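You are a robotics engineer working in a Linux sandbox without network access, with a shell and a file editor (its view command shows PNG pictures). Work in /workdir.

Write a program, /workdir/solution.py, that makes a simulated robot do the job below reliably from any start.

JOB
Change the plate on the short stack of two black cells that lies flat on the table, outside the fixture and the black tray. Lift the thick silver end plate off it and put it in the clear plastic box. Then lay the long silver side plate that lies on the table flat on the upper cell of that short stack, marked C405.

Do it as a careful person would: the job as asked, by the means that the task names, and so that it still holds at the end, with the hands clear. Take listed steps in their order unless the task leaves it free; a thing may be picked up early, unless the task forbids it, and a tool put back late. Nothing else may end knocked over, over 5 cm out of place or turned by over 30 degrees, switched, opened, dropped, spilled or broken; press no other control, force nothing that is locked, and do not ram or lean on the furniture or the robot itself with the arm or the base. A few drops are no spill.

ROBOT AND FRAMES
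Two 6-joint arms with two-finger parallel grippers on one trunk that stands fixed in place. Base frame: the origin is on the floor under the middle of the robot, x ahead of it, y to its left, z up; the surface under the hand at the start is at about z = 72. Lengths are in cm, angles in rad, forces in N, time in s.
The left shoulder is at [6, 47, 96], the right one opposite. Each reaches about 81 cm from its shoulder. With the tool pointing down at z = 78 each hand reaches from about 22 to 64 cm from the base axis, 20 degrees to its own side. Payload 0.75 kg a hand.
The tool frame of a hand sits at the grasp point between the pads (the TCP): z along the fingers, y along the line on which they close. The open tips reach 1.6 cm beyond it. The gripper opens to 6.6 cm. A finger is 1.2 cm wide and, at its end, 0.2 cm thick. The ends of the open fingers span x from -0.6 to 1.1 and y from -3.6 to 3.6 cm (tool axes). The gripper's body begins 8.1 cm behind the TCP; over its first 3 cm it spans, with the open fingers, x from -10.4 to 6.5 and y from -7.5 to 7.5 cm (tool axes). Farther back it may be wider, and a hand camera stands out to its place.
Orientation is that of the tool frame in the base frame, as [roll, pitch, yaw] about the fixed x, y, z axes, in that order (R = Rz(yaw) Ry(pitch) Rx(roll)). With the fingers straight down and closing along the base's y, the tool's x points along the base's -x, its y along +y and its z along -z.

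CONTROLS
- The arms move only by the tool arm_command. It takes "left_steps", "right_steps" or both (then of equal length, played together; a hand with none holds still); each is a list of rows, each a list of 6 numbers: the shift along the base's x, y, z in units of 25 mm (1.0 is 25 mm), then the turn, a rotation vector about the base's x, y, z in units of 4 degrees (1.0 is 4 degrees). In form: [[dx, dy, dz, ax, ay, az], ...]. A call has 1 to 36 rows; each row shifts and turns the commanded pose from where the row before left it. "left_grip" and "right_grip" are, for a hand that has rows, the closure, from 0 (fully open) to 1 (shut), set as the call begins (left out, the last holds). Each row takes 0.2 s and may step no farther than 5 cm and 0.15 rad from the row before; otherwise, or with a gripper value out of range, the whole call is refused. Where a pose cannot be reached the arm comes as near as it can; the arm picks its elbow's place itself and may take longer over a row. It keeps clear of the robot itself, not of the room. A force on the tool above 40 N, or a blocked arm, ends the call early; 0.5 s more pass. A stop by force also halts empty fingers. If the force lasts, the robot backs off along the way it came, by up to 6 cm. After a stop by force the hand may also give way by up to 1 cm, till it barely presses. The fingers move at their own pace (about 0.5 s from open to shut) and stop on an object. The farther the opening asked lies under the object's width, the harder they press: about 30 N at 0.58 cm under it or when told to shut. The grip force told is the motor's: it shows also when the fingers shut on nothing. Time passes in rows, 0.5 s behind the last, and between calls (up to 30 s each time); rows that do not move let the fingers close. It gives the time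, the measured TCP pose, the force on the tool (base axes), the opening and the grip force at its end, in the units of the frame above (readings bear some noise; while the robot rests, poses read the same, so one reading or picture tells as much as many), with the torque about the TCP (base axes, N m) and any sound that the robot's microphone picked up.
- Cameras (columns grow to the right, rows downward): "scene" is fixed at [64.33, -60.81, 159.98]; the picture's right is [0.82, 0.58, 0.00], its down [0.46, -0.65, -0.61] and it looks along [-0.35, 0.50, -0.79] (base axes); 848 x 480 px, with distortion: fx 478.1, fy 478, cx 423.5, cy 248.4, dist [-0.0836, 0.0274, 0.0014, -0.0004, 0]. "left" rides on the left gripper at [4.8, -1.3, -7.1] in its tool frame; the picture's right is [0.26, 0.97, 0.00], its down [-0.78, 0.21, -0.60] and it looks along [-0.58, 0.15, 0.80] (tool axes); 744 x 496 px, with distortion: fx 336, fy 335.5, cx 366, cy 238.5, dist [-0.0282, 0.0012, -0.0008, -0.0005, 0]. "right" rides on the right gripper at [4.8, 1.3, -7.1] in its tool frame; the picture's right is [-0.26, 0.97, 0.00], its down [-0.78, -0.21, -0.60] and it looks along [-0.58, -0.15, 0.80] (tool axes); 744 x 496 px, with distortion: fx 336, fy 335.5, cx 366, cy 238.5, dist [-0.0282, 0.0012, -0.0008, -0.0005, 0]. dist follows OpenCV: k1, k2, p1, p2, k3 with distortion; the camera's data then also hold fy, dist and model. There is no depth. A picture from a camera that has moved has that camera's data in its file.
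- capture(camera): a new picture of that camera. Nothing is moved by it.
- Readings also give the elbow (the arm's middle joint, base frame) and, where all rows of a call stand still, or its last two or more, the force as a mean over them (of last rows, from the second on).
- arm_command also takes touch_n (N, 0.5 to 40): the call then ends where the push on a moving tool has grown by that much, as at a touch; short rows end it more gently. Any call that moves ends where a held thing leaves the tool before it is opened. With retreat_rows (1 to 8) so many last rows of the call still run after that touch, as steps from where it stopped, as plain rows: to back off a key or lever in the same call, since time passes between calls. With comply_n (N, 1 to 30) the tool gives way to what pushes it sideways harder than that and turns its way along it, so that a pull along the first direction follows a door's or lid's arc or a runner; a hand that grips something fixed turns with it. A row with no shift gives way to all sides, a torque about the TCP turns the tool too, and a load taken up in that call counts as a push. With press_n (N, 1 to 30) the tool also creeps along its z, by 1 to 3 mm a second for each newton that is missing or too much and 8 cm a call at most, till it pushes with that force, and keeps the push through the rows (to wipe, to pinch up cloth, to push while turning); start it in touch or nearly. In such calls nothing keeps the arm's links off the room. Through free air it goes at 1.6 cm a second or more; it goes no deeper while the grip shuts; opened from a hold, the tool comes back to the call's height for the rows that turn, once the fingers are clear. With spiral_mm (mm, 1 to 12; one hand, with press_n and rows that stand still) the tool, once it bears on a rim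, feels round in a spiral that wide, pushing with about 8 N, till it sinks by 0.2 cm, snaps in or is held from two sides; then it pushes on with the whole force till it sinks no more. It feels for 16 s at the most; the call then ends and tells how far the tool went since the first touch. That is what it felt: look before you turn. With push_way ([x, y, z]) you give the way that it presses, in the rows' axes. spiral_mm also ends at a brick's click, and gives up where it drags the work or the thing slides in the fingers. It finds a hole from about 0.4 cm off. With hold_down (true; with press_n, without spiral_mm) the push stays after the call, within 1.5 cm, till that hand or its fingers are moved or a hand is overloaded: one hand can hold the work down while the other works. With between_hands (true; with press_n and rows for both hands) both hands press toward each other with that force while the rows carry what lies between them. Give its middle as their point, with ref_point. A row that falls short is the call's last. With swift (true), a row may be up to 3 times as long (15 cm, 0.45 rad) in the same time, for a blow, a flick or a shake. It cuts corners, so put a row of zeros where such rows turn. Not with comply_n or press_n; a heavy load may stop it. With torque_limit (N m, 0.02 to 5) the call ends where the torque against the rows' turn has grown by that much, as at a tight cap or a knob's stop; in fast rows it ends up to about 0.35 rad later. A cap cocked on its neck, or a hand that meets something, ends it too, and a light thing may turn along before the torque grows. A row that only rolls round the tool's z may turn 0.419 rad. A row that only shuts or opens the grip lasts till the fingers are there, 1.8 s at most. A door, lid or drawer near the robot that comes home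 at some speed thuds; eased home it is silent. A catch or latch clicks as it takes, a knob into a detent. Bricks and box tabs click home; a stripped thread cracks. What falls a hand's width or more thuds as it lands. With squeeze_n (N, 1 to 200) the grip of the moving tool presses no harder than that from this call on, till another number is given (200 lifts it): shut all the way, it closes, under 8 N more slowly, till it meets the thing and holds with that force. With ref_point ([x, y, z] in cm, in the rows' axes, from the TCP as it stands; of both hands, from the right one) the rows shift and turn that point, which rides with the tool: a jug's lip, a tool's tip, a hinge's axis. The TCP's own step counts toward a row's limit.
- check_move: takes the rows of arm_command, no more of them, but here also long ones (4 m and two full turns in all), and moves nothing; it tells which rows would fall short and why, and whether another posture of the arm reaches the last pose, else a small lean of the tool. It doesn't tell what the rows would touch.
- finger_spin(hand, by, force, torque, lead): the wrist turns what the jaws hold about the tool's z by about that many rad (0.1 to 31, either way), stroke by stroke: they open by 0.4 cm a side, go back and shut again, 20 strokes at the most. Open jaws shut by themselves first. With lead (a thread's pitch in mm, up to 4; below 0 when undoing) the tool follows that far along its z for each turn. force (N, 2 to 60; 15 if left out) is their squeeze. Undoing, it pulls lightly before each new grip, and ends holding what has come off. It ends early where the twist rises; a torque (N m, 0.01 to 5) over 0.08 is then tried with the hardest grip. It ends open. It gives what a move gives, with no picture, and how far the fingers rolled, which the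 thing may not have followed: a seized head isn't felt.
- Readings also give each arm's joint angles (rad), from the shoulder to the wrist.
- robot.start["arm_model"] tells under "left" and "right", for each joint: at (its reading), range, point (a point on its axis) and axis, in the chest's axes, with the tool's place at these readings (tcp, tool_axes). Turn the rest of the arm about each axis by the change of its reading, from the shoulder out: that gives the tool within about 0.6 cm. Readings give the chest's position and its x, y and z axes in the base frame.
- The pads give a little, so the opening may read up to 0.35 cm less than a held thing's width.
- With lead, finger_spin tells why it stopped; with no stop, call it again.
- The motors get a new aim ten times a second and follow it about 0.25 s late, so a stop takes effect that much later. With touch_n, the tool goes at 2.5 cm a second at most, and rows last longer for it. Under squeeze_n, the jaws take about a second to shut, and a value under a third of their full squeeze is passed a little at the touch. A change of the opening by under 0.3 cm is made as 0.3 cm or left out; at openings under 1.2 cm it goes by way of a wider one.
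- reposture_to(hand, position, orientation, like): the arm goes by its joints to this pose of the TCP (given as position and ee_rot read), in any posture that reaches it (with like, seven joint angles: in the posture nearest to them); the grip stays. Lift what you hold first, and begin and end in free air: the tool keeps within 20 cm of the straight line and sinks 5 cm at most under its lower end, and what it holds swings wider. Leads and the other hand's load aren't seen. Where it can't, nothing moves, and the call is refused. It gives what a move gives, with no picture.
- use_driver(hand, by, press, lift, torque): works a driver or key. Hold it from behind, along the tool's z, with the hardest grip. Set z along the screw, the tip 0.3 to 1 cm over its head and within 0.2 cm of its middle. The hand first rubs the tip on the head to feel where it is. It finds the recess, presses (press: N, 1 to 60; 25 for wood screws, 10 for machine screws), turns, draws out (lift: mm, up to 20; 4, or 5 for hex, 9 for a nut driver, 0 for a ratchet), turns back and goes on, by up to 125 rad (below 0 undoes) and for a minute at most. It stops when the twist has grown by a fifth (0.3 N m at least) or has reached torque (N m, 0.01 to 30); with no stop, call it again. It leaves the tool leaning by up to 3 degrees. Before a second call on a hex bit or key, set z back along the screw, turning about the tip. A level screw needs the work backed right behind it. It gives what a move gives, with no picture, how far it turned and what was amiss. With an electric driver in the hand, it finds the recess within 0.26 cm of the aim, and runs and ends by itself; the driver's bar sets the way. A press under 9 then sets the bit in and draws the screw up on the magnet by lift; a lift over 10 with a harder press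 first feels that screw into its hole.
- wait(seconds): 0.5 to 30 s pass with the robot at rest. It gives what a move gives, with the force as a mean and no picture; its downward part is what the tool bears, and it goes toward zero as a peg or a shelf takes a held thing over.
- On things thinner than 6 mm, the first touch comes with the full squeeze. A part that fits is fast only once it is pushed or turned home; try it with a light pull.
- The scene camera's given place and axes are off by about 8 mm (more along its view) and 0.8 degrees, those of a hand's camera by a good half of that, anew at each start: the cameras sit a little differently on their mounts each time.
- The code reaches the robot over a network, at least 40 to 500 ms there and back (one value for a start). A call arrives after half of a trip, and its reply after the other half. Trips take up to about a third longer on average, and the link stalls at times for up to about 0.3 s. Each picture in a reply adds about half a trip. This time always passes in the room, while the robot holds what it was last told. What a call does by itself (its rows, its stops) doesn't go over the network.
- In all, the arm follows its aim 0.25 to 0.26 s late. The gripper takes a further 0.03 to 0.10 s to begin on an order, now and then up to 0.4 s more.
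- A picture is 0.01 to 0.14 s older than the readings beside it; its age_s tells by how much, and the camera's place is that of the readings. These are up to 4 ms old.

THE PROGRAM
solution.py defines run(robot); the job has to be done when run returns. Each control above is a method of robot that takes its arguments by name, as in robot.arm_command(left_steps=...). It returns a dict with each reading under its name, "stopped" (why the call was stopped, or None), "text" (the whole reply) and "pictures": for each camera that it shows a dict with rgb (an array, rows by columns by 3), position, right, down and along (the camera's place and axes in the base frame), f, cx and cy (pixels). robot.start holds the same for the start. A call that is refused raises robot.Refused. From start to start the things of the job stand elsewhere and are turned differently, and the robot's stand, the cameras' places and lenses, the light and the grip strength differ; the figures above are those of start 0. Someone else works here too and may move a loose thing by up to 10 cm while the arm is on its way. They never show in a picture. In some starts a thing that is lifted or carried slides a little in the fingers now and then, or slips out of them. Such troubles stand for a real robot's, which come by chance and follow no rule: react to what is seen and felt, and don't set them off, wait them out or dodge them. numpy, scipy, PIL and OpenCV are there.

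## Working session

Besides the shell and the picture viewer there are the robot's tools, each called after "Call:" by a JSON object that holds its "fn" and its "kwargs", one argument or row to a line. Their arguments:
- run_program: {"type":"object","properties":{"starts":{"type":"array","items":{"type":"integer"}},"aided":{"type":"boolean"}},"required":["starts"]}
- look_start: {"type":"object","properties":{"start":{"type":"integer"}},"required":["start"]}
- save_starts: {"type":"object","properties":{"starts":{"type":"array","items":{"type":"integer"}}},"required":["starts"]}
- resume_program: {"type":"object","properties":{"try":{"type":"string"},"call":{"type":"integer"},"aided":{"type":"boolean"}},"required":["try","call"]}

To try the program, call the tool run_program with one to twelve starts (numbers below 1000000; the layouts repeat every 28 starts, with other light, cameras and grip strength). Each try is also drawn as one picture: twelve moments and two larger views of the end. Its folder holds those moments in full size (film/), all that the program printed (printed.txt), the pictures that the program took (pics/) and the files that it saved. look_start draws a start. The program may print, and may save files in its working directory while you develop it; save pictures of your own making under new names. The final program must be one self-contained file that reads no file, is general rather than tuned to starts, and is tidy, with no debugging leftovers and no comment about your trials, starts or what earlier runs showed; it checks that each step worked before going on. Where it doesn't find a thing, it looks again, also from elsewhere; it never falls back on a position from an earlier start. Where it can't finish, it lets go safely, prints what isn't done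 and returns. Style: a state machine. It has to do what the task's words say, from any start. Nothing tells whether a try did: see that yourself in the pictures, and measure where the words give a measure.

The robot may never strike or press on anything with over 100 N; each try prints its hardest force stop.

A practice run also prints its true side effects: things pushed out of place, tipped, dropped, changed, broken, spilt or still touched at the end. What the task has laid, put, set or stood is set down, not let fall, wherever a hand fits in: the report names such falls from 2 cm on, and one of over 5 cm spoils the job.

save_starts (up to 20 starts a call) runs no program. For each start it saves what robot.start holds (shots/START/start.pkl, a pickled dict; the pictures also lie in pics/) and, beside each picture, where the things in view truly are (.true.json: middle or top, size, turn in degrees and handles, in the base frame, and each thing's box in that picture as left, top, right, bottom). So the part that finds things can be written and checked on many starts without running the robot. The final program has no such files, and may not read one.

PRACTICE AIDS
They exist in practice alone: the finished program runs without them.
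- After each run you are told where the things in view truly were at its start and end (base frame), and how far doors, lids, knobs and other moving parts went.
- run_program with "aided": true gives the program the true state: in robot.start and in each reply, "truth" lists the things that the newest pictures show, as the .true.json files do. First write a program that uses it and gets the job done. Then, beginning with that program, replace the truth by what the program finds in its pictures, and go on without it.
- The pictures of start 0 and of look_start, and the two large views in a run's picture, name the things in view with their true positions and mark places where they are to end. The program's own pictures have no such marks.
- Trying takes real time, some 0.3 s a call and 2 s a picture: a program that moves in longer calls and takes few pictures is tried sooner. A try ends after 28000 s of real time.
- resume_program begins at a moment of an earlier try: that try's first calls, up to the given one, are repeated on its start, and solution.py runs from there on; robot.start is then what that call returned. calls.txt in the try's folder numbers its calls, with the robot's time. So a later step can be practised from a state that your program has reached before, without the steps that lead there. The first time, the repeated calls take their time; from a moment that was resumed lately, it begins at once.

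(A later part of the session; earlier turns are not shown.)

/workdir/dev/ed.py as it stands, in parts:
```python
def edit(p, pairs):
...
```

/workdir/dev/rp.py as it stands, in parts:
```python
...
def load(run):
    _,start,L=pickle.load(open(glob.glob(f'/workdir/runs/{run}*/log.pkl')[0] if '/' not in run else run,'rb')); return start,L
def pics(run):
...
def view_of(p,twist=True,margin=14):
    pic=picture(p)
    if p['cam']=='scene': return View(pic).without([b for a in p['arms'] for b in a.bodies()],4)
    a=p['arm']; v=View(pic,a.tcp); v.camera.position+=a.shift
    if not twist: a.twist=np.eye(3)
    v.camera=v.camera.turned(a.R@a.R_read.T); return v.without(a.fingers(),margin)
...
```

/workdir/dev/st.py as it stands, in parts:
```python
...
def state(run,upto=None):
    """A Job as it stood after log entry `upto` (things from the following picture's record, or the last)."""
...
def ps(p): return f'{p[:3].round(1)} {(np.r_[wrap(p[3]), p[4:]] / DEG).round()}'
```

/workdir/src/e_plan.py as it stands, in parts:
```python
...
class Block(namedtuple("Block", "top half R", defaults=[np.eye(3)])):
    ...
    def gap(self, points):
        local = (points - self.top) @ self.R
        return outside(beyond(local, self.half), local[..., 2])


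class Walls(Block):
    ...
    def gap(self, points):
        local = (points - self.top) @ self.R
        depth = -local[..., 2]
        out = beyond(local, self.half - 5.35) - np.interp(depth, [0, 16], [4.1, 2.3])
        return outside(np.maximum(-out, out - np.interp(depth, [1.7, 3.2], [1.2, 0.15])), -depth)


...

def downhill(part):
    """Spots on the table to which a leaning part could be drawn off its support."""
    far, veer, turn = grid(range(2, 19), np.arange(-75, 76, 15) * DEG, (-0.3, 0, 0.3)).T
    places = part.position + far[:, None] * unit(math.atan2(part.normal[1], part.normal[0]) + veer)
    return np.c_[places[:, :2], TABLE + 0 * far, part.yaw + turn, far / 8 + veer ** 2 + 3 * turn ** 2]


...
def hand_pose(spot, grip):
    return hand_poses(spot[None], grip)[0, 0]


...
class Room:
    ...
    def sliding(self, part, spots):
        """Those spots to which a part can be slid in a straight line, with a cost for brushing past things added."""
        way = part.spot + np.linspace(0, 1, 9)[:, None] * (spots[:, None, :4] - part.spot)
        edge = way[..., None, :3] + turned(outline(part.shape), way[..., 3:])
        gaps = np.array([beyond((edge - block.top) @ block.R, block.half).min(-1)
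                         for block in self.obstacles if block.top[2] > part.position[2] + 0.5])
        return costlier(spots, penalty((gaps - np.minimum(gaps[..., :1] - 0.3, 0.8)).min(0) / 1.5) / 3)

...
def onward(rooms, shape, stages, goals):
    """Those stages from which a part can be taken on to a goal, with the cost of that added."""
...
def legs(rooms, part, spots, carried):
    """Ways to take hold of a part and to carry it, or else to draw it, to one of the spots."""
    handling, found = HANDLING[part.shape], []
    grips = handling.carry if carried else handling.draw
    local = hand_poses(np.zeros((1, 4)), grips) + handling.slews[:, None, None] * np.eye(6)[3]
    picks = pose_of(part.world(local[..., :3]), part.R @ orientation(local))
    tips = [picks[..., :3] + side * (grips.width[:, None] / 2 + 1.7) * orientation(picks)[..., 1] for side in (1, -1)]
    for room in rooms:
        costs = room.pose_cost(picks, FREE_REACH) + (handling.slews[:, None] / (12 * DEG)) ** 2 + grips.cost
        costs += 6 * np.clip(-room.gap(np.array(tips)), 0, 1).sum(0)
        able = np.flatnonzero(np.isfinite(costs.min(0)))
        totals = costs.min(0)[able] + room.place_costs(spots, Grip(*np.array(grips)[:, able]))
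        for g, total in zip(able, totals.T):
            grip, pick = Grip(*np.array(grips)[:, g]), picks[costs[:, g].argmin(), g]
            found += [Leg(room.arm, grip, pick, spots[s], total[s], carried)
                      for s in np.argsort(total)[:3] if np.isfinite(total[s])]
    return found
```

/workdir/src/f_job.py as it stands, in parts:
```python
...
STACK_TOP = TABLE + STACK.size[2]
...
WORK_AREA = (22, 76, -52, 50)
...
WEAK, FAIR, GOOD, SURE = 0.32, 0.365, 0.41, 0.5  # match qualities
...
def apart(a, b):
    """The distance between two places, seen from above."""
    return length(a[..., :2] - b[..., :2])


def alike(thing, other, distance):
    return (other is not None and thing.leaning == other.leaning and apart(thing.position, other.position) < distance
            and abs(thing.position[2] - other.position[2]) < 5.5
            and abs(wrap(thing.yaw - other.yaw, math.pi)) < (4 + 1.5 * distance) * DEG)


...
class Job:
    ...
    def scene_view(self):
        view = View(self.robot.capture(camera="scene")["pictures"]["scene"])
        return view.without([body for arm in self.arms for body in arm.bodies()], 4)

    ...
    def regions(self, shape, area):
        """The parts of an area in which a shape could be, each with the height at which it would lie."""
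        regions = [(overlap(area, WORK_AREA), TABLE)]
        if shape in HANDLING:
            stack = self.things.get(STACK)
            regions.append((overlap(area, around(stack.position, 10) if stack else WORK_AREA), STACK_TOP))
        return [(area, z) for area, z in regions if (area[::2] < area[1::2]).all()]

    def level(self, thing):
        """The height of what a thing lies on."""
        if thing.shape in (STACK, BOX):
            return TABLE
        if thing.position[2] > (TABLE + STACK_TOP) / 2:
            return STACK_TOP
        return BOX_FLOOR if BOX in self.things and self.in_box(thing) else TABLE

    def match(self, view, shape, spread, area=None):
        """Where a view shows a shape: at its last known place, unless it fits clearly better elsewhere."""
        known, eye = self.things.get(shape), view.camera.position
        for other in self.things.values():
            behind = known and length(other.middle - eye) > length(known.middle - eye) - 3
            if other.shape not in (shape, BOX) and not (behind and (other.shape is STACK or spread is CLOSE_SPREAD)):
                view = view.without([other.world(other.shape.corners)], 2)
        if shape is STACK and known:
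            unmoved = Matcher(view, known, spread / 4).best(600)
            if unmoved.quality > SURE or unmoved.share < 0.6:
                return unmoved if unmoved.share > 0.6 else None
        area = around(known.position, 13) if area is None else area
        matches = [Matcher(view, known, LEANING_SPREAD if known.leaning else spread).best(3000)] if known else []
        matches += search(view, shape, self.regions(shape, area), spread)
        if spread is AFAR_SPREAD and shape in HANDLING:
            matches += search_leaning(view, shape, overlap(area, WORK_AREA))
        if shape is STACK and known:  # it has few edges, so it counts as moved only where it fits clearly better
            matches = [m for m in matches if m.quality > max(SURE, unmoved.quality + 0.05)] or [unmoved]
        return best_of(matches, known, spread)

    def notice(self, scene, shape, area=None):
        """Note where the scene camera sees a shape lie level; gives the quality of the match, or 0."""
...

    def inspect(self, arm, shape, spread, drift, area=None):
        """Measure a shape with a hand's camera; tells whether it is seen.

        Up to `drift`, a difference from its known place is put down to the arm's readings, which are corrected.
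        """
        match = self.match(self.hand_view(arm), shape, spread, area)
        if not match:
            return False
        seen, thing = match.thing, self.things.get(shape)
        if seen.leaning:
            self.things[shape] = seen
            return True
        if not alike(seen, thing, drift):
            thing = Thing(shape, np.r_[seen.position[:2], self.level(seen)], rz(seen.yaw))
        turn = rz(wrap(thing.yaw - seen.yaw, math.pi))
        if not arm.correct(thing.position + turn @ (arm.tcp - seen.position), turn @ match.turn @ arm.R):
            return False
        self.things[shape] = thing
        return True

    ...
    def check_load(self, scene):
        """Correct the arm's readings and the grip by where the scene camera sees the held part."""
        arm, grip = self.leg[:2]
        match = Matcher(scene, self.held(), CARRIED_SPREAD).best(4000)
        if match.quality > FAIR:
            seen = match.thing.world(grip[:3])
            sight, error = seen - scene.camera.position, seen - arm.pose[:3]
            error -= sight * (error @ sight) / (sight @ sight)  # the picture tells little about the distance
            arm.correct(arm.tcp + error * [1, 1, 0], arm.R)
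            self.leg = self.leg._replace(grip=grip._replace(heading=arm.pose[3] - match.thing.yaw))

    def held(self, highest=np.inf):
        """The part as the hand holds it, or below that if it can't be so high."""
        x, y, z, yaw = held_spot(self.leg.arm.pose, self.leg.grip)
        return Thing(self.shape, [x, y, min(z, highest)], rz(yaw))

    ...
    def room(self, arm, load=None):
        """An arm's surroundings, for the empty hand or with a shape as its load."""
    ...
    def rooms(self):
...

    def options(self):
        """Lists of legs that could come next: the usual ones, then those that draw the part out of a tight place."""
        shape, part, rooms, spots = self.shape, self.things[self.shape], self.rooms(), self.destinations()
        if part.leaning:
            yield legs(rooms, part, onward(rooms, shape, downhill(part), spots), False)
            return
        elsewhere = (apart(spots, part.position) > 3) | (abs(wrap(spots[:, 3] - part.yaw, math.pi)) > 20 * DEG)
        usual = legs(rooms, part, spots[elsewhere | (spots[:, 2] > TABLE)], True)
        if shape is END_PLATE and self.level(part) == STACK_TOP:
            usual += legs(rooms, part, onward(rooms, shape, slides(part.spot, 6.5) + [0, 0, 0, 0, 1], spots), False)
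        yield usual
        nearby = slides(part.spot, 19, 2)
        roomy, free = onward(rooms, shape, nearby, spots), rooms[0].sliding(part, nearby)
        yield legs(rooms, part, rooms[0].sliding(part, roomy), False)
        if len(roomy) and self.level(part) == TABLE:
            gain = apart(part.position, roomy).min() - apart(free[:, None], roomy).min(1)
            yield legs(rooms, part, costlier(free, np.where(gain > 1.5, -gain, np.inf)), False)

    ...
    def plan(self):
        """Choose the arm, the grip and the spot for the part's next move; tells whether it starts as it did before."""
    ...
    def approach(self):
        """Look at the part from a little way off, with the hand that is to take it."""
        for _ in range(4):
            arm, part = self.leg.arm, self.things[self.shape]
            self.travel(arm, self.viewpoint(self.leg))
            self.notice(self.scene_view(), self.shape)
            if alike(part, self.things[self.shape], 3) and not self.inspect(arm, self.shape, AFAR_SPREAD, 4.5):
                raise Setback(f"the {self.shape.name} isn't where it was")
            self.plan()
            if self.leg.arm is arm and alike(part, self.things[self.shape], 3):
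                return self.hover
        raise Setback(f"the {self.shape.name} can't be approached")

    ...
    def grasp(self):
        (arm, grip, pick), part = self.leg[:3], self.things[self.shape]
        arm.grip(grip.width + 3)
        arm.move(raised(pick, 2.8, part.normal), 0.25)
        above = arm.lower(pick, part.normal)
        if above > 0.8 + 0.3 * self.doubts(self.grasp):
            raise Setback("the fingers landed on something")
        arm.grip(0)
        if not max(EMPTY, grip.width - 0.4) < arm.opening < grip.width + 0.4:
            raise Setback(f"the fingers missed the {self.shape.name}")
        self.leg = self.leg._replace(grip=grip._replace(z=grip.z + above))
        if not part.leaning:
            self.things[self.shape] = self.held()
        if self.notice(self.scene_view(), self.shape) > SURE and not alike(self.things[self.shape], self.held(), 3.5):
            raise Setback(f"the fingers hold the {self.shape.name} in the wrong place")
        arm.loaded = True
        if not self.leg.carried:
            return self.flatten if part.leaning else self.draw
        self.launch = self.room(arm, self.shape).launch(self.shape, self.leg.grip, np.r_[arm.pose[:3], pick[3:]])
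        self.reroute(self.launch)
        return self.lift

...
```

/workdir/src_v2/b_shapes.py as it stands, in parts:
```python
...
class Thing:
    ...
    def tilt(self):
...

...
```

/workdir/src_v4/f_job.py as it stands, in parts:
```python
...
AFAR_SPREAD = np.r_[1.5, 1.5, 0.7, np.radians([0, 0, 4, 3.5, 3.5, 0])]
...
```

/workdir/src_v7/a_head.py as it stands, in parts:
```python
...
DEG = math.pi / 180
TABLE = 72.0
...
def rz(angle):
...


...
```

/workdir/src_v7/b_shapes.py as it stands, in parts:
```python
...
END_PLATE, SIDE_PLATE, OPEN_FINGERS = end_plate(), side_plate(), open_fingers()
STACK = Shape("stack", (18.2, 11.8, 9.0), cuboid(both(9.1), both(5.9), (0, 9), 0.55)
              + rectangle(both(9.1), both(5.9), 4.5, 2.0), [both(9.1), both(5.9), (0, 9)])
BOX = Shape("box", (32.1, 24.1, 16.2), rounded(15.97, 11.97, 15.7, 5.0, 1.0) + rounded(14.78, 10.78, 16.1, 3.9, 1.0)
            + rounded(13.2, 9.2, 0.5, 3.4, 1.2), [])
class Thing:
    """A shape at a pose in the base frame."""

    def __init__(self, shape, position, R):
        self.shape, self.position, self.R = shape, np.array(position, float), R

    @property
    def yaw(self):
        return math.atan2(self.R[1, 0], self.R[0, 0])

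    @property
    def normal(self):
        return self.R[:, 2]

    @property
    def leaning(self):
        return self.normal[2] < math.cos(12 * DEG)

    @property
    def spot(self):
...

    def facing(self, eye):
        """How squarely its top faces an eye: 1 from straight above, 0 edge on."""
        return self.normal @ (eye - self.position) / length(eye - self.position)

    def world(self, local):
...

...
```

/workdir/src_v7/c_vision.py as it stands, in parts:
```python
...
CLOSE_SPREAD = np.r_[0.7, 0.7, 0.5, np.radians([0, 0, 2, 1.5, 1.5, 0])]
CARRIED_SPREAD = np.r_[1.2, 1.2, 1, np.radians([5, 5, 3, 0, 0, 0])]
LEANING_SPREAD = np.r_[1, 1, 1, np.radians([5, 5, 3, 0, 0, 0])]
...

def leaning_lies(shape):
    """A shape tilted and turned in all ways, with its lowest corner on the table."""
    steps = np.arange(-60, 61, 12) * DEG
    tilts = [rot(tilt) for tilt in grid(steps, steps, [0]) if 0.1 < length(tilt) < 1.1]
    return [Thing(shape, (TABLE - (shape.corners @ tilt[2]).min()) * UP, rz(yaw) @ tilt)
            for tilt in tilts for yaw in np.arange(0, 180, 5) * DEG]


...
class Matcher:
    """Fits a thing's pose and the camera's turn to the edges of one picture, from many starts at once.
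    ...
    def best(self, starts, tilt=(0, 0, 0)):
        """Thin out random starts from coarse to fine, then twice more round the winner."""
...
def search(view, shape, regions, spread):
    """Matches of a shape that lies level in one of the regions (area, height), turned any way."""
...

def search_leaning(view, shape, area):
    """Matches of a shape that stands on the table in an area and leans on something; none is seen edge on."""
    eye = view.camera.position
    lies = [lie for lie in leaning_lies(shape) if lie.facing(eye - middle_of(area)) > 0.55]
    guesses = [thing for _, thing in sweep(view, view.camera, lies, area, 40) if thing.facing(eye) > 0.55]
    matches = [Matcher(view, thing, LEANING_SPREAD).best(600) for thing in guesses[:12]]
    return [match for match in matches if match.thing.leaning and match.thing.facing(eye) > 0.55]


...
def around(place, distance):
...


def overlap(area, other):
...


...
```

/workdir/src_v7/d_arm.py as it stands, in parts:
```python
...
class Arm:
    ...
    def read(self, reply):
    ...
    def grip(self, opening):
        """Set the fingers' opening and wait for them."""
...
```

```bash
cd /workdir; cut -c1-170 runs/035_start63/diag.txt; echo; grep -B14 -A3 "landed on" runs/035_start62/diag.txt | cut -c1-170; echo; grep -B14 -A3 "missed" runs/035_start69/diag.txt | cut -c1-170
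```

```text
[survey] call 0 t 0
    #1 end plate q0.53 s1.00 err [1.4 0.8 2.7] -0
    #1 stack q0.68 s0.70 err [ 1.5 -0.8  1.5] -0
    #1 box q0.44 s0.94 err [ 1.5 -0.6  1.3] -1
    #1 side plate q0.62 s1.00 err [ 1.8 -0.1  2.1] -0
    mount q0.81 [ 0.93 -0.11 -1.53]
[choose] call 8 t 20
    plan right c2.6 carry grip [0.6 0. ] pick [56.4 -9.4 81.5] [85. 35.  0.] place [ 41.9 -32.3  72.9] [-1. 35.  0.] reach [55.9 28.9]
[approach] call 8 t 20
    #3 end plate q0.55 s1.00 err [1.4 0.7 2.6] -0
    mount q0.77 [-0.21 -0.08  0.16]
    #4 end plate q0.53 s0.79 err [-1.7  0.1 -0.6] 5
    shift [ 2.1 -2.   0.6] twist [-1.6 -3.3  6. ] 
[hover] call 14 t 34
    mount q0.82 [-0.19 -0.06  0.2 ]
    #5 end plate q0.53 s0.49 err [ 1.6 -2.  -0.3] 1
    shift [ 2.1 -2.   0.9] twist [ 0.2 -3.7  6.1] 
[grasp] call 17 t 50
    lowered: off [0.2 0.1 0. ] [ 0.1  0.5 -0.4]
    shut 0.58
    #6 end plate q0.59 s0.59 err [1.5 0.1 1.9] 1
    route ['[ 41.9 -32.3  76.9] [-1. 35.  0.]'] 3 from [51.  -7.4 83. ] [35. 35.  0.] R 49.7
[lift] call 26 t 66
[carry] call 28 t 78
[aim] call 31 t 86
    shift [ 1.1 -1.8  0.9] twist [ 0.2 -3.7  6.1] 
    load q0.55 err [ 1.3 -1.5  1.7] 0 true tilt 3
    #7 box q0.50 s0.78 err [ 1.5 -0.2  1.7] -1
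    route ['[ 41.9 -32.3  76.9] [-2. 35.  0.]'] 2 from [ 36.8 -32.4  96.2] [-2. 37.  1.] R 30.6
[set_down] call 32 t 86
    lowered: off [0.6 0.3 1. ] [-0.3  1.3  0.7]
[survey] call 41 t 103
    #8 end plate q0.35 s1.00 err [1.7 0.6 2.6] -1
    #8 stack q0.68 s1.00 err [ 1.6 -1.6  0.6] -0
    #8 box q0.42 s0.77 err [ 1.5 -0.5  1.1] -0
    #8 side plate q0.62 s1.00 err [ 1.8 -0.   2.2] -0
[choose] call 44 t 111
    plan left c3.7 carry grip [-0.4  5.3] pick [34.7  9.4 72.2] [-53.  -0.   0.] place [39.  13.8 72.2] [105.   0.   0.] reach [48.3 46.1]
[approach] call 44 t 111
    #9 side plate q0.62 s1.00 err [ 1.8 -0.1  2.1] -0
    mount q0.82 [ 0.89 -0.1  -1.59]
    #10 side plate q0.63 s0.91 err [-0.2 -0.9  0.3] -3
    shift [ 1.3 -0.7 -0.3] twist [-0.8  3.2 -2.4] 
[hover] call 48 t 122
    mount q0.84 [ 0.93 -0.03 -1.56]
    #11 side plate q0.66 s0.52 err [ 0.8 -1.7 -0.1] -0
    shift [ 1.9 -0.5 -0.3] twist [ 0.2  4.1 -2.6] 
[grasp] call 51 t 139
    lowered: off [ 0.1 -0.2 -0. ] [0.1 0.2 0.1]
    shut 0.14
    #12 side plate q0.61 s0.87 err [1.8 0.  2.3] -0
    route ['[39.  13.8 76.6] [105.   0.   0.]'] 3 from [34.9  9.  74.2] [-53.   0.   0.] R 45.7
[lift] call 60 t 154
[carry] call 62 t 161
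[aim] call 63 t 163
    shift [ 1.6 -0.5 -0.3] twist [ 0.2  4.1 -2.6] 
    load q0.63 err [ 1.3 -1.4  0.5] 0 true tilt 2
    #13 stack q0.66 s0.70 err [ 1.8 -2.   0.2] -0
    route ['[39.  13.8 76.6] [105.   0.   0.]'] 3 from [41.7 13.7 80.5] [-53.   0.  -1.] R 47.3
[set_down] call 64 t 163
    lowered: off [ 0.1 -0.2 -0.1] [ 0.  -0.1 -0. ]
[survey] call 78 t 191
    #14 end plate q0.35 s1.00 err [ 1.6 -1.4  1. ] -1
    #14 stack q0.68 s1.00 err [ 1.6 -1.6  0.6] -0
    #14 box q0.41 s0.77 err [ 1.5 -0.5  1.1] -0
    #14 side plate q0.59 s1.00 err [ 1.8 -0.1  2. ] -0
[choose] call 81 t 202
    plan right c0.7 carry grip [0.4 5.3] pick [28.4 11.  72.2] [105.  45.   0.] place [54.6 -4.8 81.2] [ 5. 45.  0.] reach [53.4 54.6]
[approach] call 81 t 202
    #15 side plate q0.60 s1.00 err [ 1.8 -0.1  2. ] -0
    mount q0.78 [-0.28 -0.06  0.04]
    #16 side plate q0.69 s0.97 err [ 1.2 -1.8  0.4] -0
    shift [ 1.3 -1.4  0.5] twist [ 0.3 -3.4  5.9] 
[hover] call 85 t 214
    mount q0.70 [-0.22  0.01  0.12]
    #17 side plate q0.66 s0.46 err [ 0.1 -1.1 -0.4] 2
    shift [ 2.5 -1.6  0.9] twist [ 2.2 -1.6  7.3] 
    mount q0.69 [-0.22 -0.03  0.13]
    #18 side plate q0.47 s0.42 err [ 1.7 -0.  -1.5] 1
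    shift [ 2.1 -2.9  2.4] twist [2.3 1.3 7.9] 
    mount q0.71 [-0.3  -0.07  0.09]
    #19 side plate q0.40 s0.52 err [0.1 0.6 0.2] -1
    shift [ 3.4 -5.   2.2] twist [ 2.2 -1.2  6.9] 
    mount q0.70 [-0.19  0.01  0.1 ]
    #20 side plate NONE q0.36
Setback: the side plate isn't under the hand.
[recover] call 97 t 257
[survey] call 97 t 257
    #21 end plate q0.34 s1.00 err [ 1.6 -1.4  1. ] -1
    #21 stack q0.69 s1.00 err [ 1.6 -1.6  0.6] -0
    #21 box q0.41 s0.77 err [ 1.5 -0.5  1.1] -0
    #21 side plate q0.59 s1.00 err [ 1.8 -0.2  1.9] -0
[choose] call 102 t 272
    plan right c1.0 carry grip [-1.6  5.3] pick [28.9  9.1 72.2] [105.  40.   0.] place [52.6 -5.  81.2] [ 5. 40.  0.] reach [54.9 54.5]
[approach] call 102 t 272
    #22 side plate q0.59 s1.00 err [ 1.8 -0.1  2. ] -0
    mount q0.78 [-0.24 -0.01  0.1 ]
    #23 side plate q0.70 s0.82 err [ 3.7 -4.9  1.5] -2
    shift [ 1.4 -1.4  0.7] twist [ 0.3 -3.4  6.1] 
[hover] call 106 t 284
    mount q0.74 [-0.22  0.02  0.17]
    #24 side plate q0.64 s0.51 err [ 0.4 -1.2 -0.1] 2
    shift [ 2.3 -1.5  0.8] twist [ 1.9 -2.   7.3] 
[grasp] call 110 t 299
    lowered: off [0.1 0.2 0.2] [-0.   0.5 -0.2]
    shut 0.14
    #25 side plate q0.60 s0.75 err [ 1.8 -0.1  2.1] -0
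    route ['[53.  -4.9 86.8] [-0. 40.  0.]'] 3 from [29.1  9.4 75.3] [105.  40.   0.] R 52.3
[lift] call 118 t 314
[carry] call 120 t 321
[aim] call 126 t 346
    shift [ 1.5 -1.4  0.8] twist [ 1.9 -2.   7.3] 
    load q0.55 err [ 1.3 -0.7  1.9] -0 true tilt 3
    #26 stack q0.58 s0.70 err [ 1.6 -1.6  0.4] 0
    route ['[53.  -4.7 86.8] [-3. 40.  0.]'] 2 from [52.3 -4.5 89.3] [-0. 43. -0.] R 54.4
[set_down] call 127 t 346
    lowered: off [0.4 0.3 1. ] [-1.1  1.4  1.6]
[survey] call 139 t 368
    #27 end plate q0.32 s1.00 err [ 1.5 -1.8  0.7] -2
    #27 stack NONE q0.40
    #27 box q0.42 s0.71 err [ 0.5 -3.5 -0.9] -1
    #27 side plate q0.49 s0.93 err [ 1.6 -0.1  1.8] -1
[choose] call 143 t 379
[finish] call 143 t 379
The end plate is in the box and the side plate lies on the stack.

    #3 end plate q0.55 s1.00 err [-0.2 -0.3  0.4] -0
    mount q0.78 [ 0.36  0.08 -0.48]
    #4 end plate q0.51 s0.86 err [-1.1  0.3 -0.6] 4
    shift [ 0.1 -0.4  0.6] twist [-2.3 -2.5  4.9] 
[hover] call 14 t 36
    mount q0.83 [ 0.35  0.14 -0.39]
    #5 end plate q0.59 s0.42 err [ 0.2 -0.3 -0.4] 2
    shift [-0.2 -0.3  0.9] twist [ 1.2 -1.8  4.7] 
    plan right c9.9 draw grip [0.9 5.6] pick [53.8 -7.6 81.5] [85. 40. -0.] place [49.4 -3.7 81.5] [70. 40.  0.] reach [54.5 50.7]
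    mount q0.80 [ 0.34  0.13 -0.36]
    #6 end plate q0.62 s0.59 err [-0.6 -0.4  0. ] -0
    shift [ 0.  -0.4  0.9] twist [ 1.2 -3.2  4.4] 
[grasp] call 21 t 63
    lowered: off [0.3 0.5 3.3] [ 0.3  1.6 -1.3]
Setback: the fingers landed on something.
[recover] call 26 t 73
[survey] call 29 t 79
    #7 end plate q0.56 s1.00 err [-0.3 -0.4  0. ] -0

[choose] call 62 t 165
    plan left c4.8 carry grip [0.4 5.3] pick [52.  20.9 72.2] [92. -0.  0.] place [39.2  9.  72.2] [-75.   0.   0.] reach [52.5 51.3]
[approach] call 62 t 165
    #13 side plate q0.66 s1.00 err [-0.2  0.   1.6] 1
    mount q0.80 [ 0.45 -0.28 -0.54]
    #14 side plate q0.59 s0.91 err [-1.5  1.5  0.2] 6
    shift [ 0.2  1.  -0.2] twist [-1.1 -2.   6. ] 
[hover] call 66 t 180
    mount q0.85 [ 0.5  -0.28 -0.58]
    #15 side plate q0.55 s0.40 err [0.4 0.7 0.4] 1
    shift [-0.6  1.4 -0.6] twist [ 2.7 -1.8  6.5] 
[grasp] call 69 t 197
    lowered: off [ 0.1  0.  -0.4] [-0.  -0.1 -0.2]
    shut 0.0
Setback: the fingers missed the side plate.
[recover] call 78 t 215
[survey] call 81 t 221
    #16 end plate q0.47 s1.00 err [-0.3 -0.2  0.6] 0
```

```bash
cd /workdir; cat dev/st.py; cat > /tmp/e4.py <<'EOF'
exec(open('/workdir/dev/ed.py').read())
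edit('src/c_vision.py',[
('CARRIED_SPREAD = np.r_[1.2, 1.2, 1, np.radians([5, 5, 3, 0, 0, 0])]','CARRIED_SPREAD = np.r_[0.6, 0.6, 0.5, np.radians([2.5, 2.5, 1.5, 0, 0, 0])]'),
('''def leaning_lies(shape):
    """A shape tilted and turned in all ways, with its lowest corner on the table."""''','''def leaning_lies(shape, z):
    """A shape tilted and turned in all ways, with its lowest corner at a height."""'''),
('(TABLE - (shape.corners @ tilt[2]).min())','(z - (shape.corners @ tilt[2]).min())'),
('''def search_leaning(view, shape, area):
    """Matches of a shape that stands on the table in an area and leans on something; none is seen edge on."""''',
'''def search_leaning(view, shape, area, z):
    """Matches of a shape that stands at a height in an area and leans on something; none is seen edge on."""'''),
('leaning_lies(shape) if','leaning_lies(shape, z) if')])
edit('src/b_shapes.py',[('''    def facing(self, eye):''','''    @property
    def foot(self):
        """The height of its lowest corner."""
        return self.world(self.shape.corners)[:, 2].min()

    def facing(self, eye):''')])
edit('src/e_plan.py',[('''def downhill(part):
    """Spots on the table to which a leaning part could be drawn off its support."""''','''def downhill(part, z):
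    """Spots at a height to which a leaning part could be drawn off its support."""'''),
('TABLE + 0 * far','z + 0 * far')])
edit('src/f_job.py',[
('''        if thing.position[2] > (TABLE + STACK_TOP) / 2:''','''        if thing.foot > (TABLE + STACK_TOP) / 2:'''),
('''        area = around(known.position, 13) if area is None else area
''','''        regions = self.regions(shape, around(known.position, 13) if area is None else area)
'''),
('''        matches += search(view, shape, self.regions(shape, area), spread)
''','''        matches += search(view, shape, regions, spread)
'''),
('''            matches += search_leaning(view, shape, overlap(area, WORK_AREA))
''','''            matches += [match for region in regions for match in search_leaning(view, shape, *region)]
'''),
('''        match = Matcher(scene, self.held(), CARRIED_SPREAD).best(4000)
        if match.quality > FAIR:
''','''        match = Matcher(scene, self.held(), CARRIED_SPREAD).best(2000)
        if match.quality > FAIR and alike(match.thing, self.held(), 3.5):
'''),
('''            yield legs(rooms, part, onward(rooms, shape, downhill(part), spots), False)
''','''            flat = onward(rooms, shape, downhill(part, self.level(part)), spots)
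            yield legs(rooms, part, rooms[0].sliding(part, flat), False)
            yield legs(rooms, part, flat, False)
'''),
('''    def inspect(self, arm, shape, spread, drift, area=None):''','''    def glance(self):
        """See whether the part or the box has been moved; gives the quality of the part's match."""
        scene = self.scene_view()
        self.notice(scene, BOX)
        return self.notice(scene, self.shape)

    def inspect(self, arm, shape, spread, drift, area=None):'''),
('''            self.notice(self.scene_view(), self.shape)
            if alike''','''            self.glance()
            if alike'''),
('''        if self.notice(self.scene_view(), self.shape) > SURE and''','''        if self.glance() > SURE and'''),
])
EOF
python3 /tmp/e4.py; ./build.sh; grep -n "level(" src/*.py
```

```text
exec(open('/workdir/dev/rp.py').read())
def state(run,upto=None):
    """A Job as it stood after log entry `upto` (things from the following picture's record, or the last)."""
    start,L=load(run); job=Job(Fake(start)); upto=upto or len(L)
    P=[e for e in L[:upto+1] if e[0]=='pic'][-1]
    for a,x in zip(job.arms,P[4]): a.twist=x[2]; a.shift=x[4]; a.shoulder=a.shoulder+a.shift; a.read(start)
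    for e in L[:upto]:
        if e[0]=='cmd': job.arms[e[1]=='right'].read(e[4])
    job.things={SH[n]:Thing(SH[n],p,rz(y)) for n,(p,y) in P[6].items()}; job.shape=SH.get(P[8])
    job.button=job.things[STACK].position+[-2.9,49.8,8]
    return job
def ps(p): return f'{p[:3].round(1)} {(np.r_[wrap(p[3]), p[4:]] / DEG).round()}'
1586 solution.py
src/f_job.py:111:    def level(self, thing):
src/f_job.py:145:            position = along_sight(scene.camera, match.thing.position, self.level(match.thing))
src/f_job.py:168:            thing = Thing(shape, np.r_[seen.position[:2], self.level(seen)], rz(seen.yaw))
src/f_job.py:283:            flat = onward(rooms, shape, downhill(part, self.level(part)), spots)
src/f_job.py:289:        if shape is END_PLATE and self.level(part) == STACK_TOP:
src/f_job.py:295:        if len(roomy) and self.level(part) == TABLE:
```

```bash
cd /workdir; cat > /tmp/e5.py <<'EOF'
exec(open('/workdir/dev/ed.py').read())
edit('src/f_job.py',[
('''alike(match.thing, self.held(), 3.5):
            seen''','''apart(match.thing.position, self.held().position) < 3.5:
            seen''')])
edit('src/e_plan.py',[('''        costs += 6 * np.clip(-room.gap(np.array(tips)), 0, 1).sum(0)
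''','''        costs += 6 * np.clip(-room.gap(np.array(tips)), 0, 1).sum(0) + part.leaning * np.hypot(grips.x, grips.y) / 3
''')])
EOF
python3 /tmp/e5.py; ./build.sh; cat > /tmp/r4.py <<'EOF'
exec(open('/workdir/dev/st.py').read())
for run,ns in (('035_start55',(8,17,26,29,55,60,62)),('033_start62',None)):
    P=pics(run); start,L=load(run); idx=[i for i,e in enumerate(L) if e[0]=='pic']
    if ns is None: ns=[p['n'] for p in P if p['cam']!='scene' and p['state'] in('survey','approach') and p['T'][END_PLATE].raw.get('tilt',0)>15][:5]
    for n in ns:
        p=P[n-1]; job=state(run,idx[7] if n<40 and run[:3]=='035' else idx[n-1]); t=time.time()
        if n>40: job.things[END_PLATE]=Thing(END_PLATE,p['T'][END_PLATE].position+[2,2,0],rz(0)); job.things[STACK]=state(run,idx[7]).things[STACK]
        m=job.match(view_of(p),END_PLATE,AFAR_SPREAD); tr=p['T'][END_PLATE].raw
        print(run,n,p['state'],tr['centre'],tr['tilt'],'->',m and (round(m.quality,2),round(m.share,2),m.thing.middle,round(math.acos(m.thing.normal[2])/DEG),round(m.thing.foot,1)),'%.0fs'%(time.time()-t))
        if m:
            job.things[END_PLATE]=m.thing; job.leg=None; job.shape=END_PLATE
            try: job.plan(); l=job.leg; print('     ',l.arm.side,round(l.cost,1),np.array(l.grip[:2]),ps(l.pick),'->',ps(hand_pose(l.spot,l.grip)),l.spot)
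            except Setback as e: print('     ',e)
EOF
python3 /tmp/r4.py
```

```text
1586 solution.py
035_start55 8 approach [41.5, -9.6, 86.2] 25 -> (np.float64(0.58), np.float64(0.96), array([ 39.64, -10.39,  86.32]), 26, np.float64(81.0)) 9s
      right 2.2 [0.14 0.  ] [ 39.8 -10.5  85.8] [ 43.  -1. -21.] -> [40.7 -5.9 81.5] [21. 15.  0.] [40.6  -5.91 81.    0.36  2.14]
035_start55 17 approach [41.5, -9.6, 86.2] 25 -> (np.float64(0.6), np.float64(0.96), array([ 39.66, -10.38,  86.32]), 26, np.float64(81.0)) 8s
      right 2.3 [0.14 0.  ] [ 39.8 -10.5  85.8] [ 43.  -1. -21.] -> [40.7 -5.9 81.5] [21. 15.  0.] [40.62 -5.9  81.    0.36  2.15]
035_start55 26 approach [41.5, -9.6, 86.2] 25 -> (np.float64(0.57), np.float64(0.79), array([41.87, -9.13, 85.7 ]), 26, np.float64(80.2)) 8s
      right 2.4 [0.35 0.  ] [42.1 -9.1 85.1] [ 50.   6. -19.] -> [41.1 -5.6 81.5] [25. 25.  0.] [40.74 -5.74 81.    0.43  2.2 ]
035_start55 29 survey [41.5, -9.6, 86.2] 25 -> None 8s
035_start55 55 approach [41.5, -9.6, 86.2] 25 -> (np.float64(0.59), np.float64(0.89), array([41.38, -9.23, 85.69]), 26, np.float64(80.1)) 8s
      right 2.4 [0.35 0.  ] [41.6 -9.2 85.1] [ 49.   5. -18.] -> [40.7 -5.6 81.5] [24. 25.  0.] [40.41 -5.79 81.    0.42  2.14]
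035_start55 60 survey [34.7, 5.6, 77.1] 50 -> (np.float64(0.54), np.float64(0.93), array([34.07,  5.96, 76.57]), 37, np.float64(71.5)) 9s
      left 8.1 [8.3  2.75] [41.1 10.5 73.9] [-65.  47.  -6.] -> [37.7 15.2 72.5] [-53.  10.   0.] [32.76  7.99 72.    0.65  5.23]
035_start55 62 approach [34.7, 5.6, 77.1] 50 -> (np.float64(0.61), np.float64(0.85), array([34.36,  5.64, 76.63]), 48, np.float64(71.2)) 9s
      left 9.0 [0.24 0.  ] [34.7  5.4 76.3] [ 40.   7. -48.] -> [31.8  7.7 72.5] [39. 20.  0.] [31.57  7.54 72.    0.68  6.65]
```

Call:
{"fn": "resume_program", "kwargs": {
  "try": "035_start55",
  "call": 28,
  "aided": true
}}

```text
start 55: the program ran to its end; ended at 498 s after 159 calls; force stops 0; side effects: none; picture: runs/036_start55/film.png
truly, at the start (base frame, cm): end plate middle [49.8, -3.0, 82.0], turned -90.0 degrees; reject box middle [34.9, -28.8, 80.1], turned 4.0 degrees; side plate middle [30.4, 33.6, 72.8], turned -82.0 degrees; battery cell middle [48.0, -2.8, 78.7], turned 0.0 degrees; battery cell middle [48.0, -2.8, 74.2], turned 0.0 degrees; red stop button middle [45.1, 46.8, 79.1], slid to 0.0 (shut 0.0, open 0.8)
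truly, at the end (base frame, cm): end plate middle [36.2, -28.9, 73.4], turned -177.0 degrees; reject box middle [34.9, -28.9, 80.1], turned 4.0 degrees; side plate middle [47.8, -3.0, 81.8], turned 3.0 degrees; battery cell middle [48.0, -2.8, 78.7], turned 0.0 degrees
truly, parts that move: red stop button slides from 0 (shut) to 8 (open) mm: 0 at the start, 0 to 0 on the way, 0 at the end; tall yellow clamp slides from 0 (shut) to 20 (open) mm: 0 at the start, 0 to 0 on the way, 0 at the end; short yellow clamp slides from 0 (shut) to 20 (open) mm: 0 at the start, 0 to 0 on the way, 0 at the end; near black pusher slides from 0 (shut) to 20 (open) mm: 0 at the start, 0 to 0 on the way, 0 at the end; rear clamp switch turns from 0 (shut) to 90 (open) degrees: 0 at the start, 0 to 0 on the way, 0 at the end; front clamp switch turns from 0 (shut) to 90 (open) degrees: 0 at the start, 0 to 0 on the way, 0 at the end; side clamp switch turns from 0 (shut) to 90 (open) degrees: 0 at the start, 0 to 0 on the way, 0 at the end; blue reset button slides from 0 (shut) to 4 (open) mm: -0 at the start, -0 to -0 on the way, -0 at the end
   STOP 118 stopped in row 11 (left hand): the held thing left the tool; the commanded pose is now the
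Setback: the part slipped out of the fingers.
calls 159 pics 30 t 496.9 cpu 112 legs 5
```

Call:
{"fn": "resume_program", "kwargs": {
  "try": "035_start55",
  "call": 195,
  "aided": true
}}

```text
start 55: the program ran to its end; ended at 1416 s after 238 calls; force stops 0; side effects: none; picture: runs/037_start55/film.png
truly, at the start (base frame, cm): end plate middle [49.8, -3.0, 82.0], turned -90.0 degrees; reject box middle [34.9, -28.8, 80.1], turned 4.0 degrees; side plate middle [30.4, 33.6, 72.8], turned -82.0 degrees; battery cell middle [48.0, -2.8, 78.7], turned 0.0 degrees; battery cell middle [48.0, -2.8, 74.2], turned 0.0 degrees; red stop button middle [45.1, 46.8, 79.1], slid to 0.0 (shut 0.0, open 0.8)
truly, at the end (base frame, cm): end plate middle [34.7, 5.6, 77.1], turned -161.0 degrees; reject box middle [34.9, -30.1, 80.1], turned 1.0 degrees; side plate middle [30.4, 33.6, 72.8], turned -82.0 degrees; battery cell middle [48.2, -3.2, 78.7], turned 2.0 degrees
truly, parts that move: red stop button slides from 0 (shut) to 8 (open) mm: 0 at the start, 0 to 0 on the way, 0 at the end; tall yellow clamp slides from 0 (shut) to 20 (open) mm: 0 at the start, 0 to 0 on the way, 0 at the end; short yellow clamp slides from 0 (shut) to 20 (open) mm: 0 at the start, 0 to 0 on the way, 0 at the end; far black pusher slides from 0 (shut) to 12 (open) mm: 0 at the start, 0 to 0 on the way, 0 at the end; near black pusher slides from 0 (shut) to 20 (open) mm: 0 at the start, 0 to 0 on the way, 0 at the end; rear clamp switch turns from 0 (shut) to 90 (open) degrees: 0 at the start, 0 to 0 on the way, 0 at the end
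e the end plate.
Setback: the left arm has no clear way.
Setback: there is no safe way to move the end plate.
Setback: there is no safe way to move the end plate.
Setback: there is no safe way to move the end plate.
Setback: the left arm has no clear way.
Setback: the left arm has no clear way.
Setback: the end plate isn't under the hand.
Setback: the left arm has no clear way.
Setback: the end plate isn't under the hand.
Setback: the end plate isn't under the hand.
Setback: there is no safe way to move the end plate.
Setback: the left arm has no clear way.
Setback: the end plate isn't under the hand.
Not done: the end plate isn't in the box.
Not done: the side plate isn't laid on the stack.
calls 238 pics 71 t 1415.7 cpu 379 legs 0
```

```bash
cd /workdir; ls runs/037_start55; head -c 7000 runs/037_start55/diag.txt | grep -v "mount\|#.* box\|#.*side plate" | cut -c1-170
```

```text
calls.txt
diag.txt
film
film.png
log.pkl
pics
printed.txt
solution.py
[survey] call 0 t 0
    #1 end plate NONE q0.30
    #2 end plate NONE q0.25
    #3 end plate NONE q0.30
    #4 end plate q0.58 s0.50 err [ 0.1 -1.2  4.5] 4 LEAN 49 true tilt 50
    #4 stack q0.56 s0.86 err [-1.9 -0.4  0.8] -0
[choose] call 14 t 663
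Setback: there is no safe way to move the end plate.
[recover] call 14 t 663
[survey] call 14 t 663
    #6 end plate q0.59 s0.93 err [-0.4 -0.5  4.5] 2 LEAN 50 true tilt 50
    #6 stack q0.53 s0.93 err [-2.1 -0.5  0. ] -0
[choose] call 20 t 688
    plan left c5.6 draw grip [0.3 0. ] pick [34.5  5.6 76.8] [ 43.  10. -50.] place [31.6  8.  72.5] [38. 25.  0.] reach [34.7 48.2]
[approach] call 20 t 688
    #8 end plate q0.54 s1.00 err [-0.9 -0.4  4.3] 3 LEAN 50 true tilt 50
[hover] call 24 t 706
Setback: the left arm has no clear way.
[recover] call 24 t 706
[survey] call 24 t 706
    #10 end plate q0.58 s1.00 err [-0.4 -0.4  4.6] 2 LEAN 50 true tilt 50
    #10 stack q0.53 s0.93 err [-2.  -0.5  0.1] -0
[choose] call 31 t 730
    plan left c5.6 draw grip [0.3 0. ] pick [34.5  5.7 76.9] [ 43.  10. -50.] place [31.9  6.7 72.5] [38. 25.  0.] reach [34.7 49.5]
[approach] call 31 t 730
    #12 end plate q0.53 s1.00 err [-0.9 -0.4  4.3] 3 LEAN 50 true tilt 50
Setback: there is no safe way to move the end plate.
[recover] call 35 t 748
[survey] call 35 t 748
    #14 end plate q0.59 s1.00 err [-0.4 -0.5  4.5] 2 LEAN 50 true tilt 50
    #14 stack q0.53 s0.92 err [-2.1 -0.6  0.1] -0
[choose] call 42 t 773
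    plan left c6.0 draw grip [0.3 0. ] pick [34.5  5.6 76.9] [ 41.  13. -52.] place [31.9  6.7 72.5] [38. 25.  0.] reach [34.4 49.6]
[approach] call 42 t 773
    #16 end plate q0.53 s1.00 err [-0.9 -0.4  4.3] 3 LEAN 50 true tilt 50
[hover] call 46 t 790
    #17 end plate q0.60 s0.78 err [0.6 0.3 4.3] 4 LEAN 50 true tilt 50
Setback: there is no safe way to move the end plate.
[recover] call 60 t 819
[survey] call 60 t 819
    #19 end plate q0.59 s0.91 err [-0.4 -0.6  4.6] 2 LEAN 49 true tilt 50
    #19 stack q0.54 s0.91 err [-2.1 -0.5  0.1] -0
[choose] call 67 t 838
    plan left c5.3 draw grip [0.3 0. ] pick [34.5  5.5 76.9] [ 43.  10. -49.] place [31.6  7.9 72.5] [38. 25.  0.] reach [34.9 48.3]
[approach] call 67 t 838
    #21 end plate q0.54 s1.00 err [-0.9 -0.4  4.3] 3 LEAN 50 true tilt 50
[hover] call 71 t 857
    #22 end plate q0.57 s0.76 err [0.7 0.4 4.3] 4 LEAN 50 true tilt 50
Setback: there is no safe way to move the end plate.
[recover] call 85 t 886
[survey] call 85 t 886
    #24 end plate q0.59 s0.91 err [-0.3 -0.6  4.5] 2 LEAN 49 true tilt 50
    #24 stack q0.54 s0.91 err [-2.1 -0.6  0.1] -0
[choose] call 92 t 905
    plan left c7.6 draw grip [ 8.3 -2.8] pick [42.8  6.6 78.6] [-64.  59.  -6.] place [39.7 10.5 72.5] [-52.  10.   0.] reach [39.1 46.8]
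[approach] call 92 t 905
    #26 end plate q0.61 s0.84 err [-0.3 -0.6  4.3] 3 LEAN 48 true tilt 50
[hover] call 96 t 921
    #27 end plate q0.43 s0.40 err [ 1.7 -0.7  5.1] 4 LEAN 53 true tilt 50
    plan left c7.5 draw grip [0.5 0. ] pick [36.7  5.4 77.4] [ 48.  16. -56.] place [31.3  7.6 72.5] [40. 30.  0.] reach [35.8 49.4]
Setback: the left arm has no clear way.
[recover] call 99 t 938
[survey] call 99 t 938
    #29 end plate q0.59 s0.83 err [-0.4 -0.6  4.6] 2 LEAN 50 true tilt 50
    #29 stack q0.54 s0.91 err [-2.1 -0.5  0.1] -0
[choose] call 106 t 956
    plan left c7.6 draw grip [ 8.3 -2.8] pick [42.7  6.6 78.6] [-64.  60.  -6.] place [39.6 10.5 72.5] [-52.  10.   0.] reach [39.  46.8]
[approach] call 106 t 956
    #31 end plate q0.62 s0.84 err [-0.3 -0.5  4.4] 3 LEAN 48 true tilt 50
[hover] call 110 t 972
    #32 end plate q0.44 s0.40 err [ 1.7 -0.8  5.1] 4 LEAN 53 true tilt 50
    plan left c7.5 draw grip [0.5 0. ] pick [36.7  5.4 77.4] [ 48.  15. -56.] place [31.3  7.5 72.5] [41. 30.  0.] reach [35.8 49.4]
Setback: the left arm has no clear way.
[recover] call 113 t 990
[survey] call 113 t 990
    #34 end plate q0.59 s0.84 err [-0.3 -0.6  4.5] 2 LEAN 50 true tilt 50
    #34 stack q0.54 s0.91 err [-2.1 -0.6  0.1] -0
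[choose] call 120 t 1008
    plan left c7.6 draw grip [ 8.3 -2.8] pick [42.7  6.6 78.6] [-64.  60.  -6.] place [39.6 10.5 72.5] [-52.  10.   0.] reach [38.9 46.8]
[approach] call 120 t 1008
    #36 end plate q0.61 s0.83 err [-0.2 -0.5  4.5] 3 LEAN 48 true tilt 50
[hover] call 124 t 1026
    #37 end plate q0.43 s0.40 err [ 1.7 -0.8  5.1] 4 LEAN 53 true tilt 50
    #38 end plate NONE q0.35
Setback: the end plate isn't under the hand.
[recover] call 130 t 1050
[survey] call 130 t 1050
    #40 end plate q0.58 s0.83 err [-0.3 -0.7  4.5] 2 LEAN 50 true tilt 50
    #40 stack q0.54 s0.91 err [-2.1 -0.5  0.1] -0
[choose] call 137 t 1067
    plan left c7.6 draw grip [ 8.3 -2.8] pick [42.8  6.6 78.6] [-64.  59.  -6.] place [39.6 10.5 72.5] [-52.  10.   0.] reach [39.  46.8]
[approach] call 137 t 1067
    #42 
```

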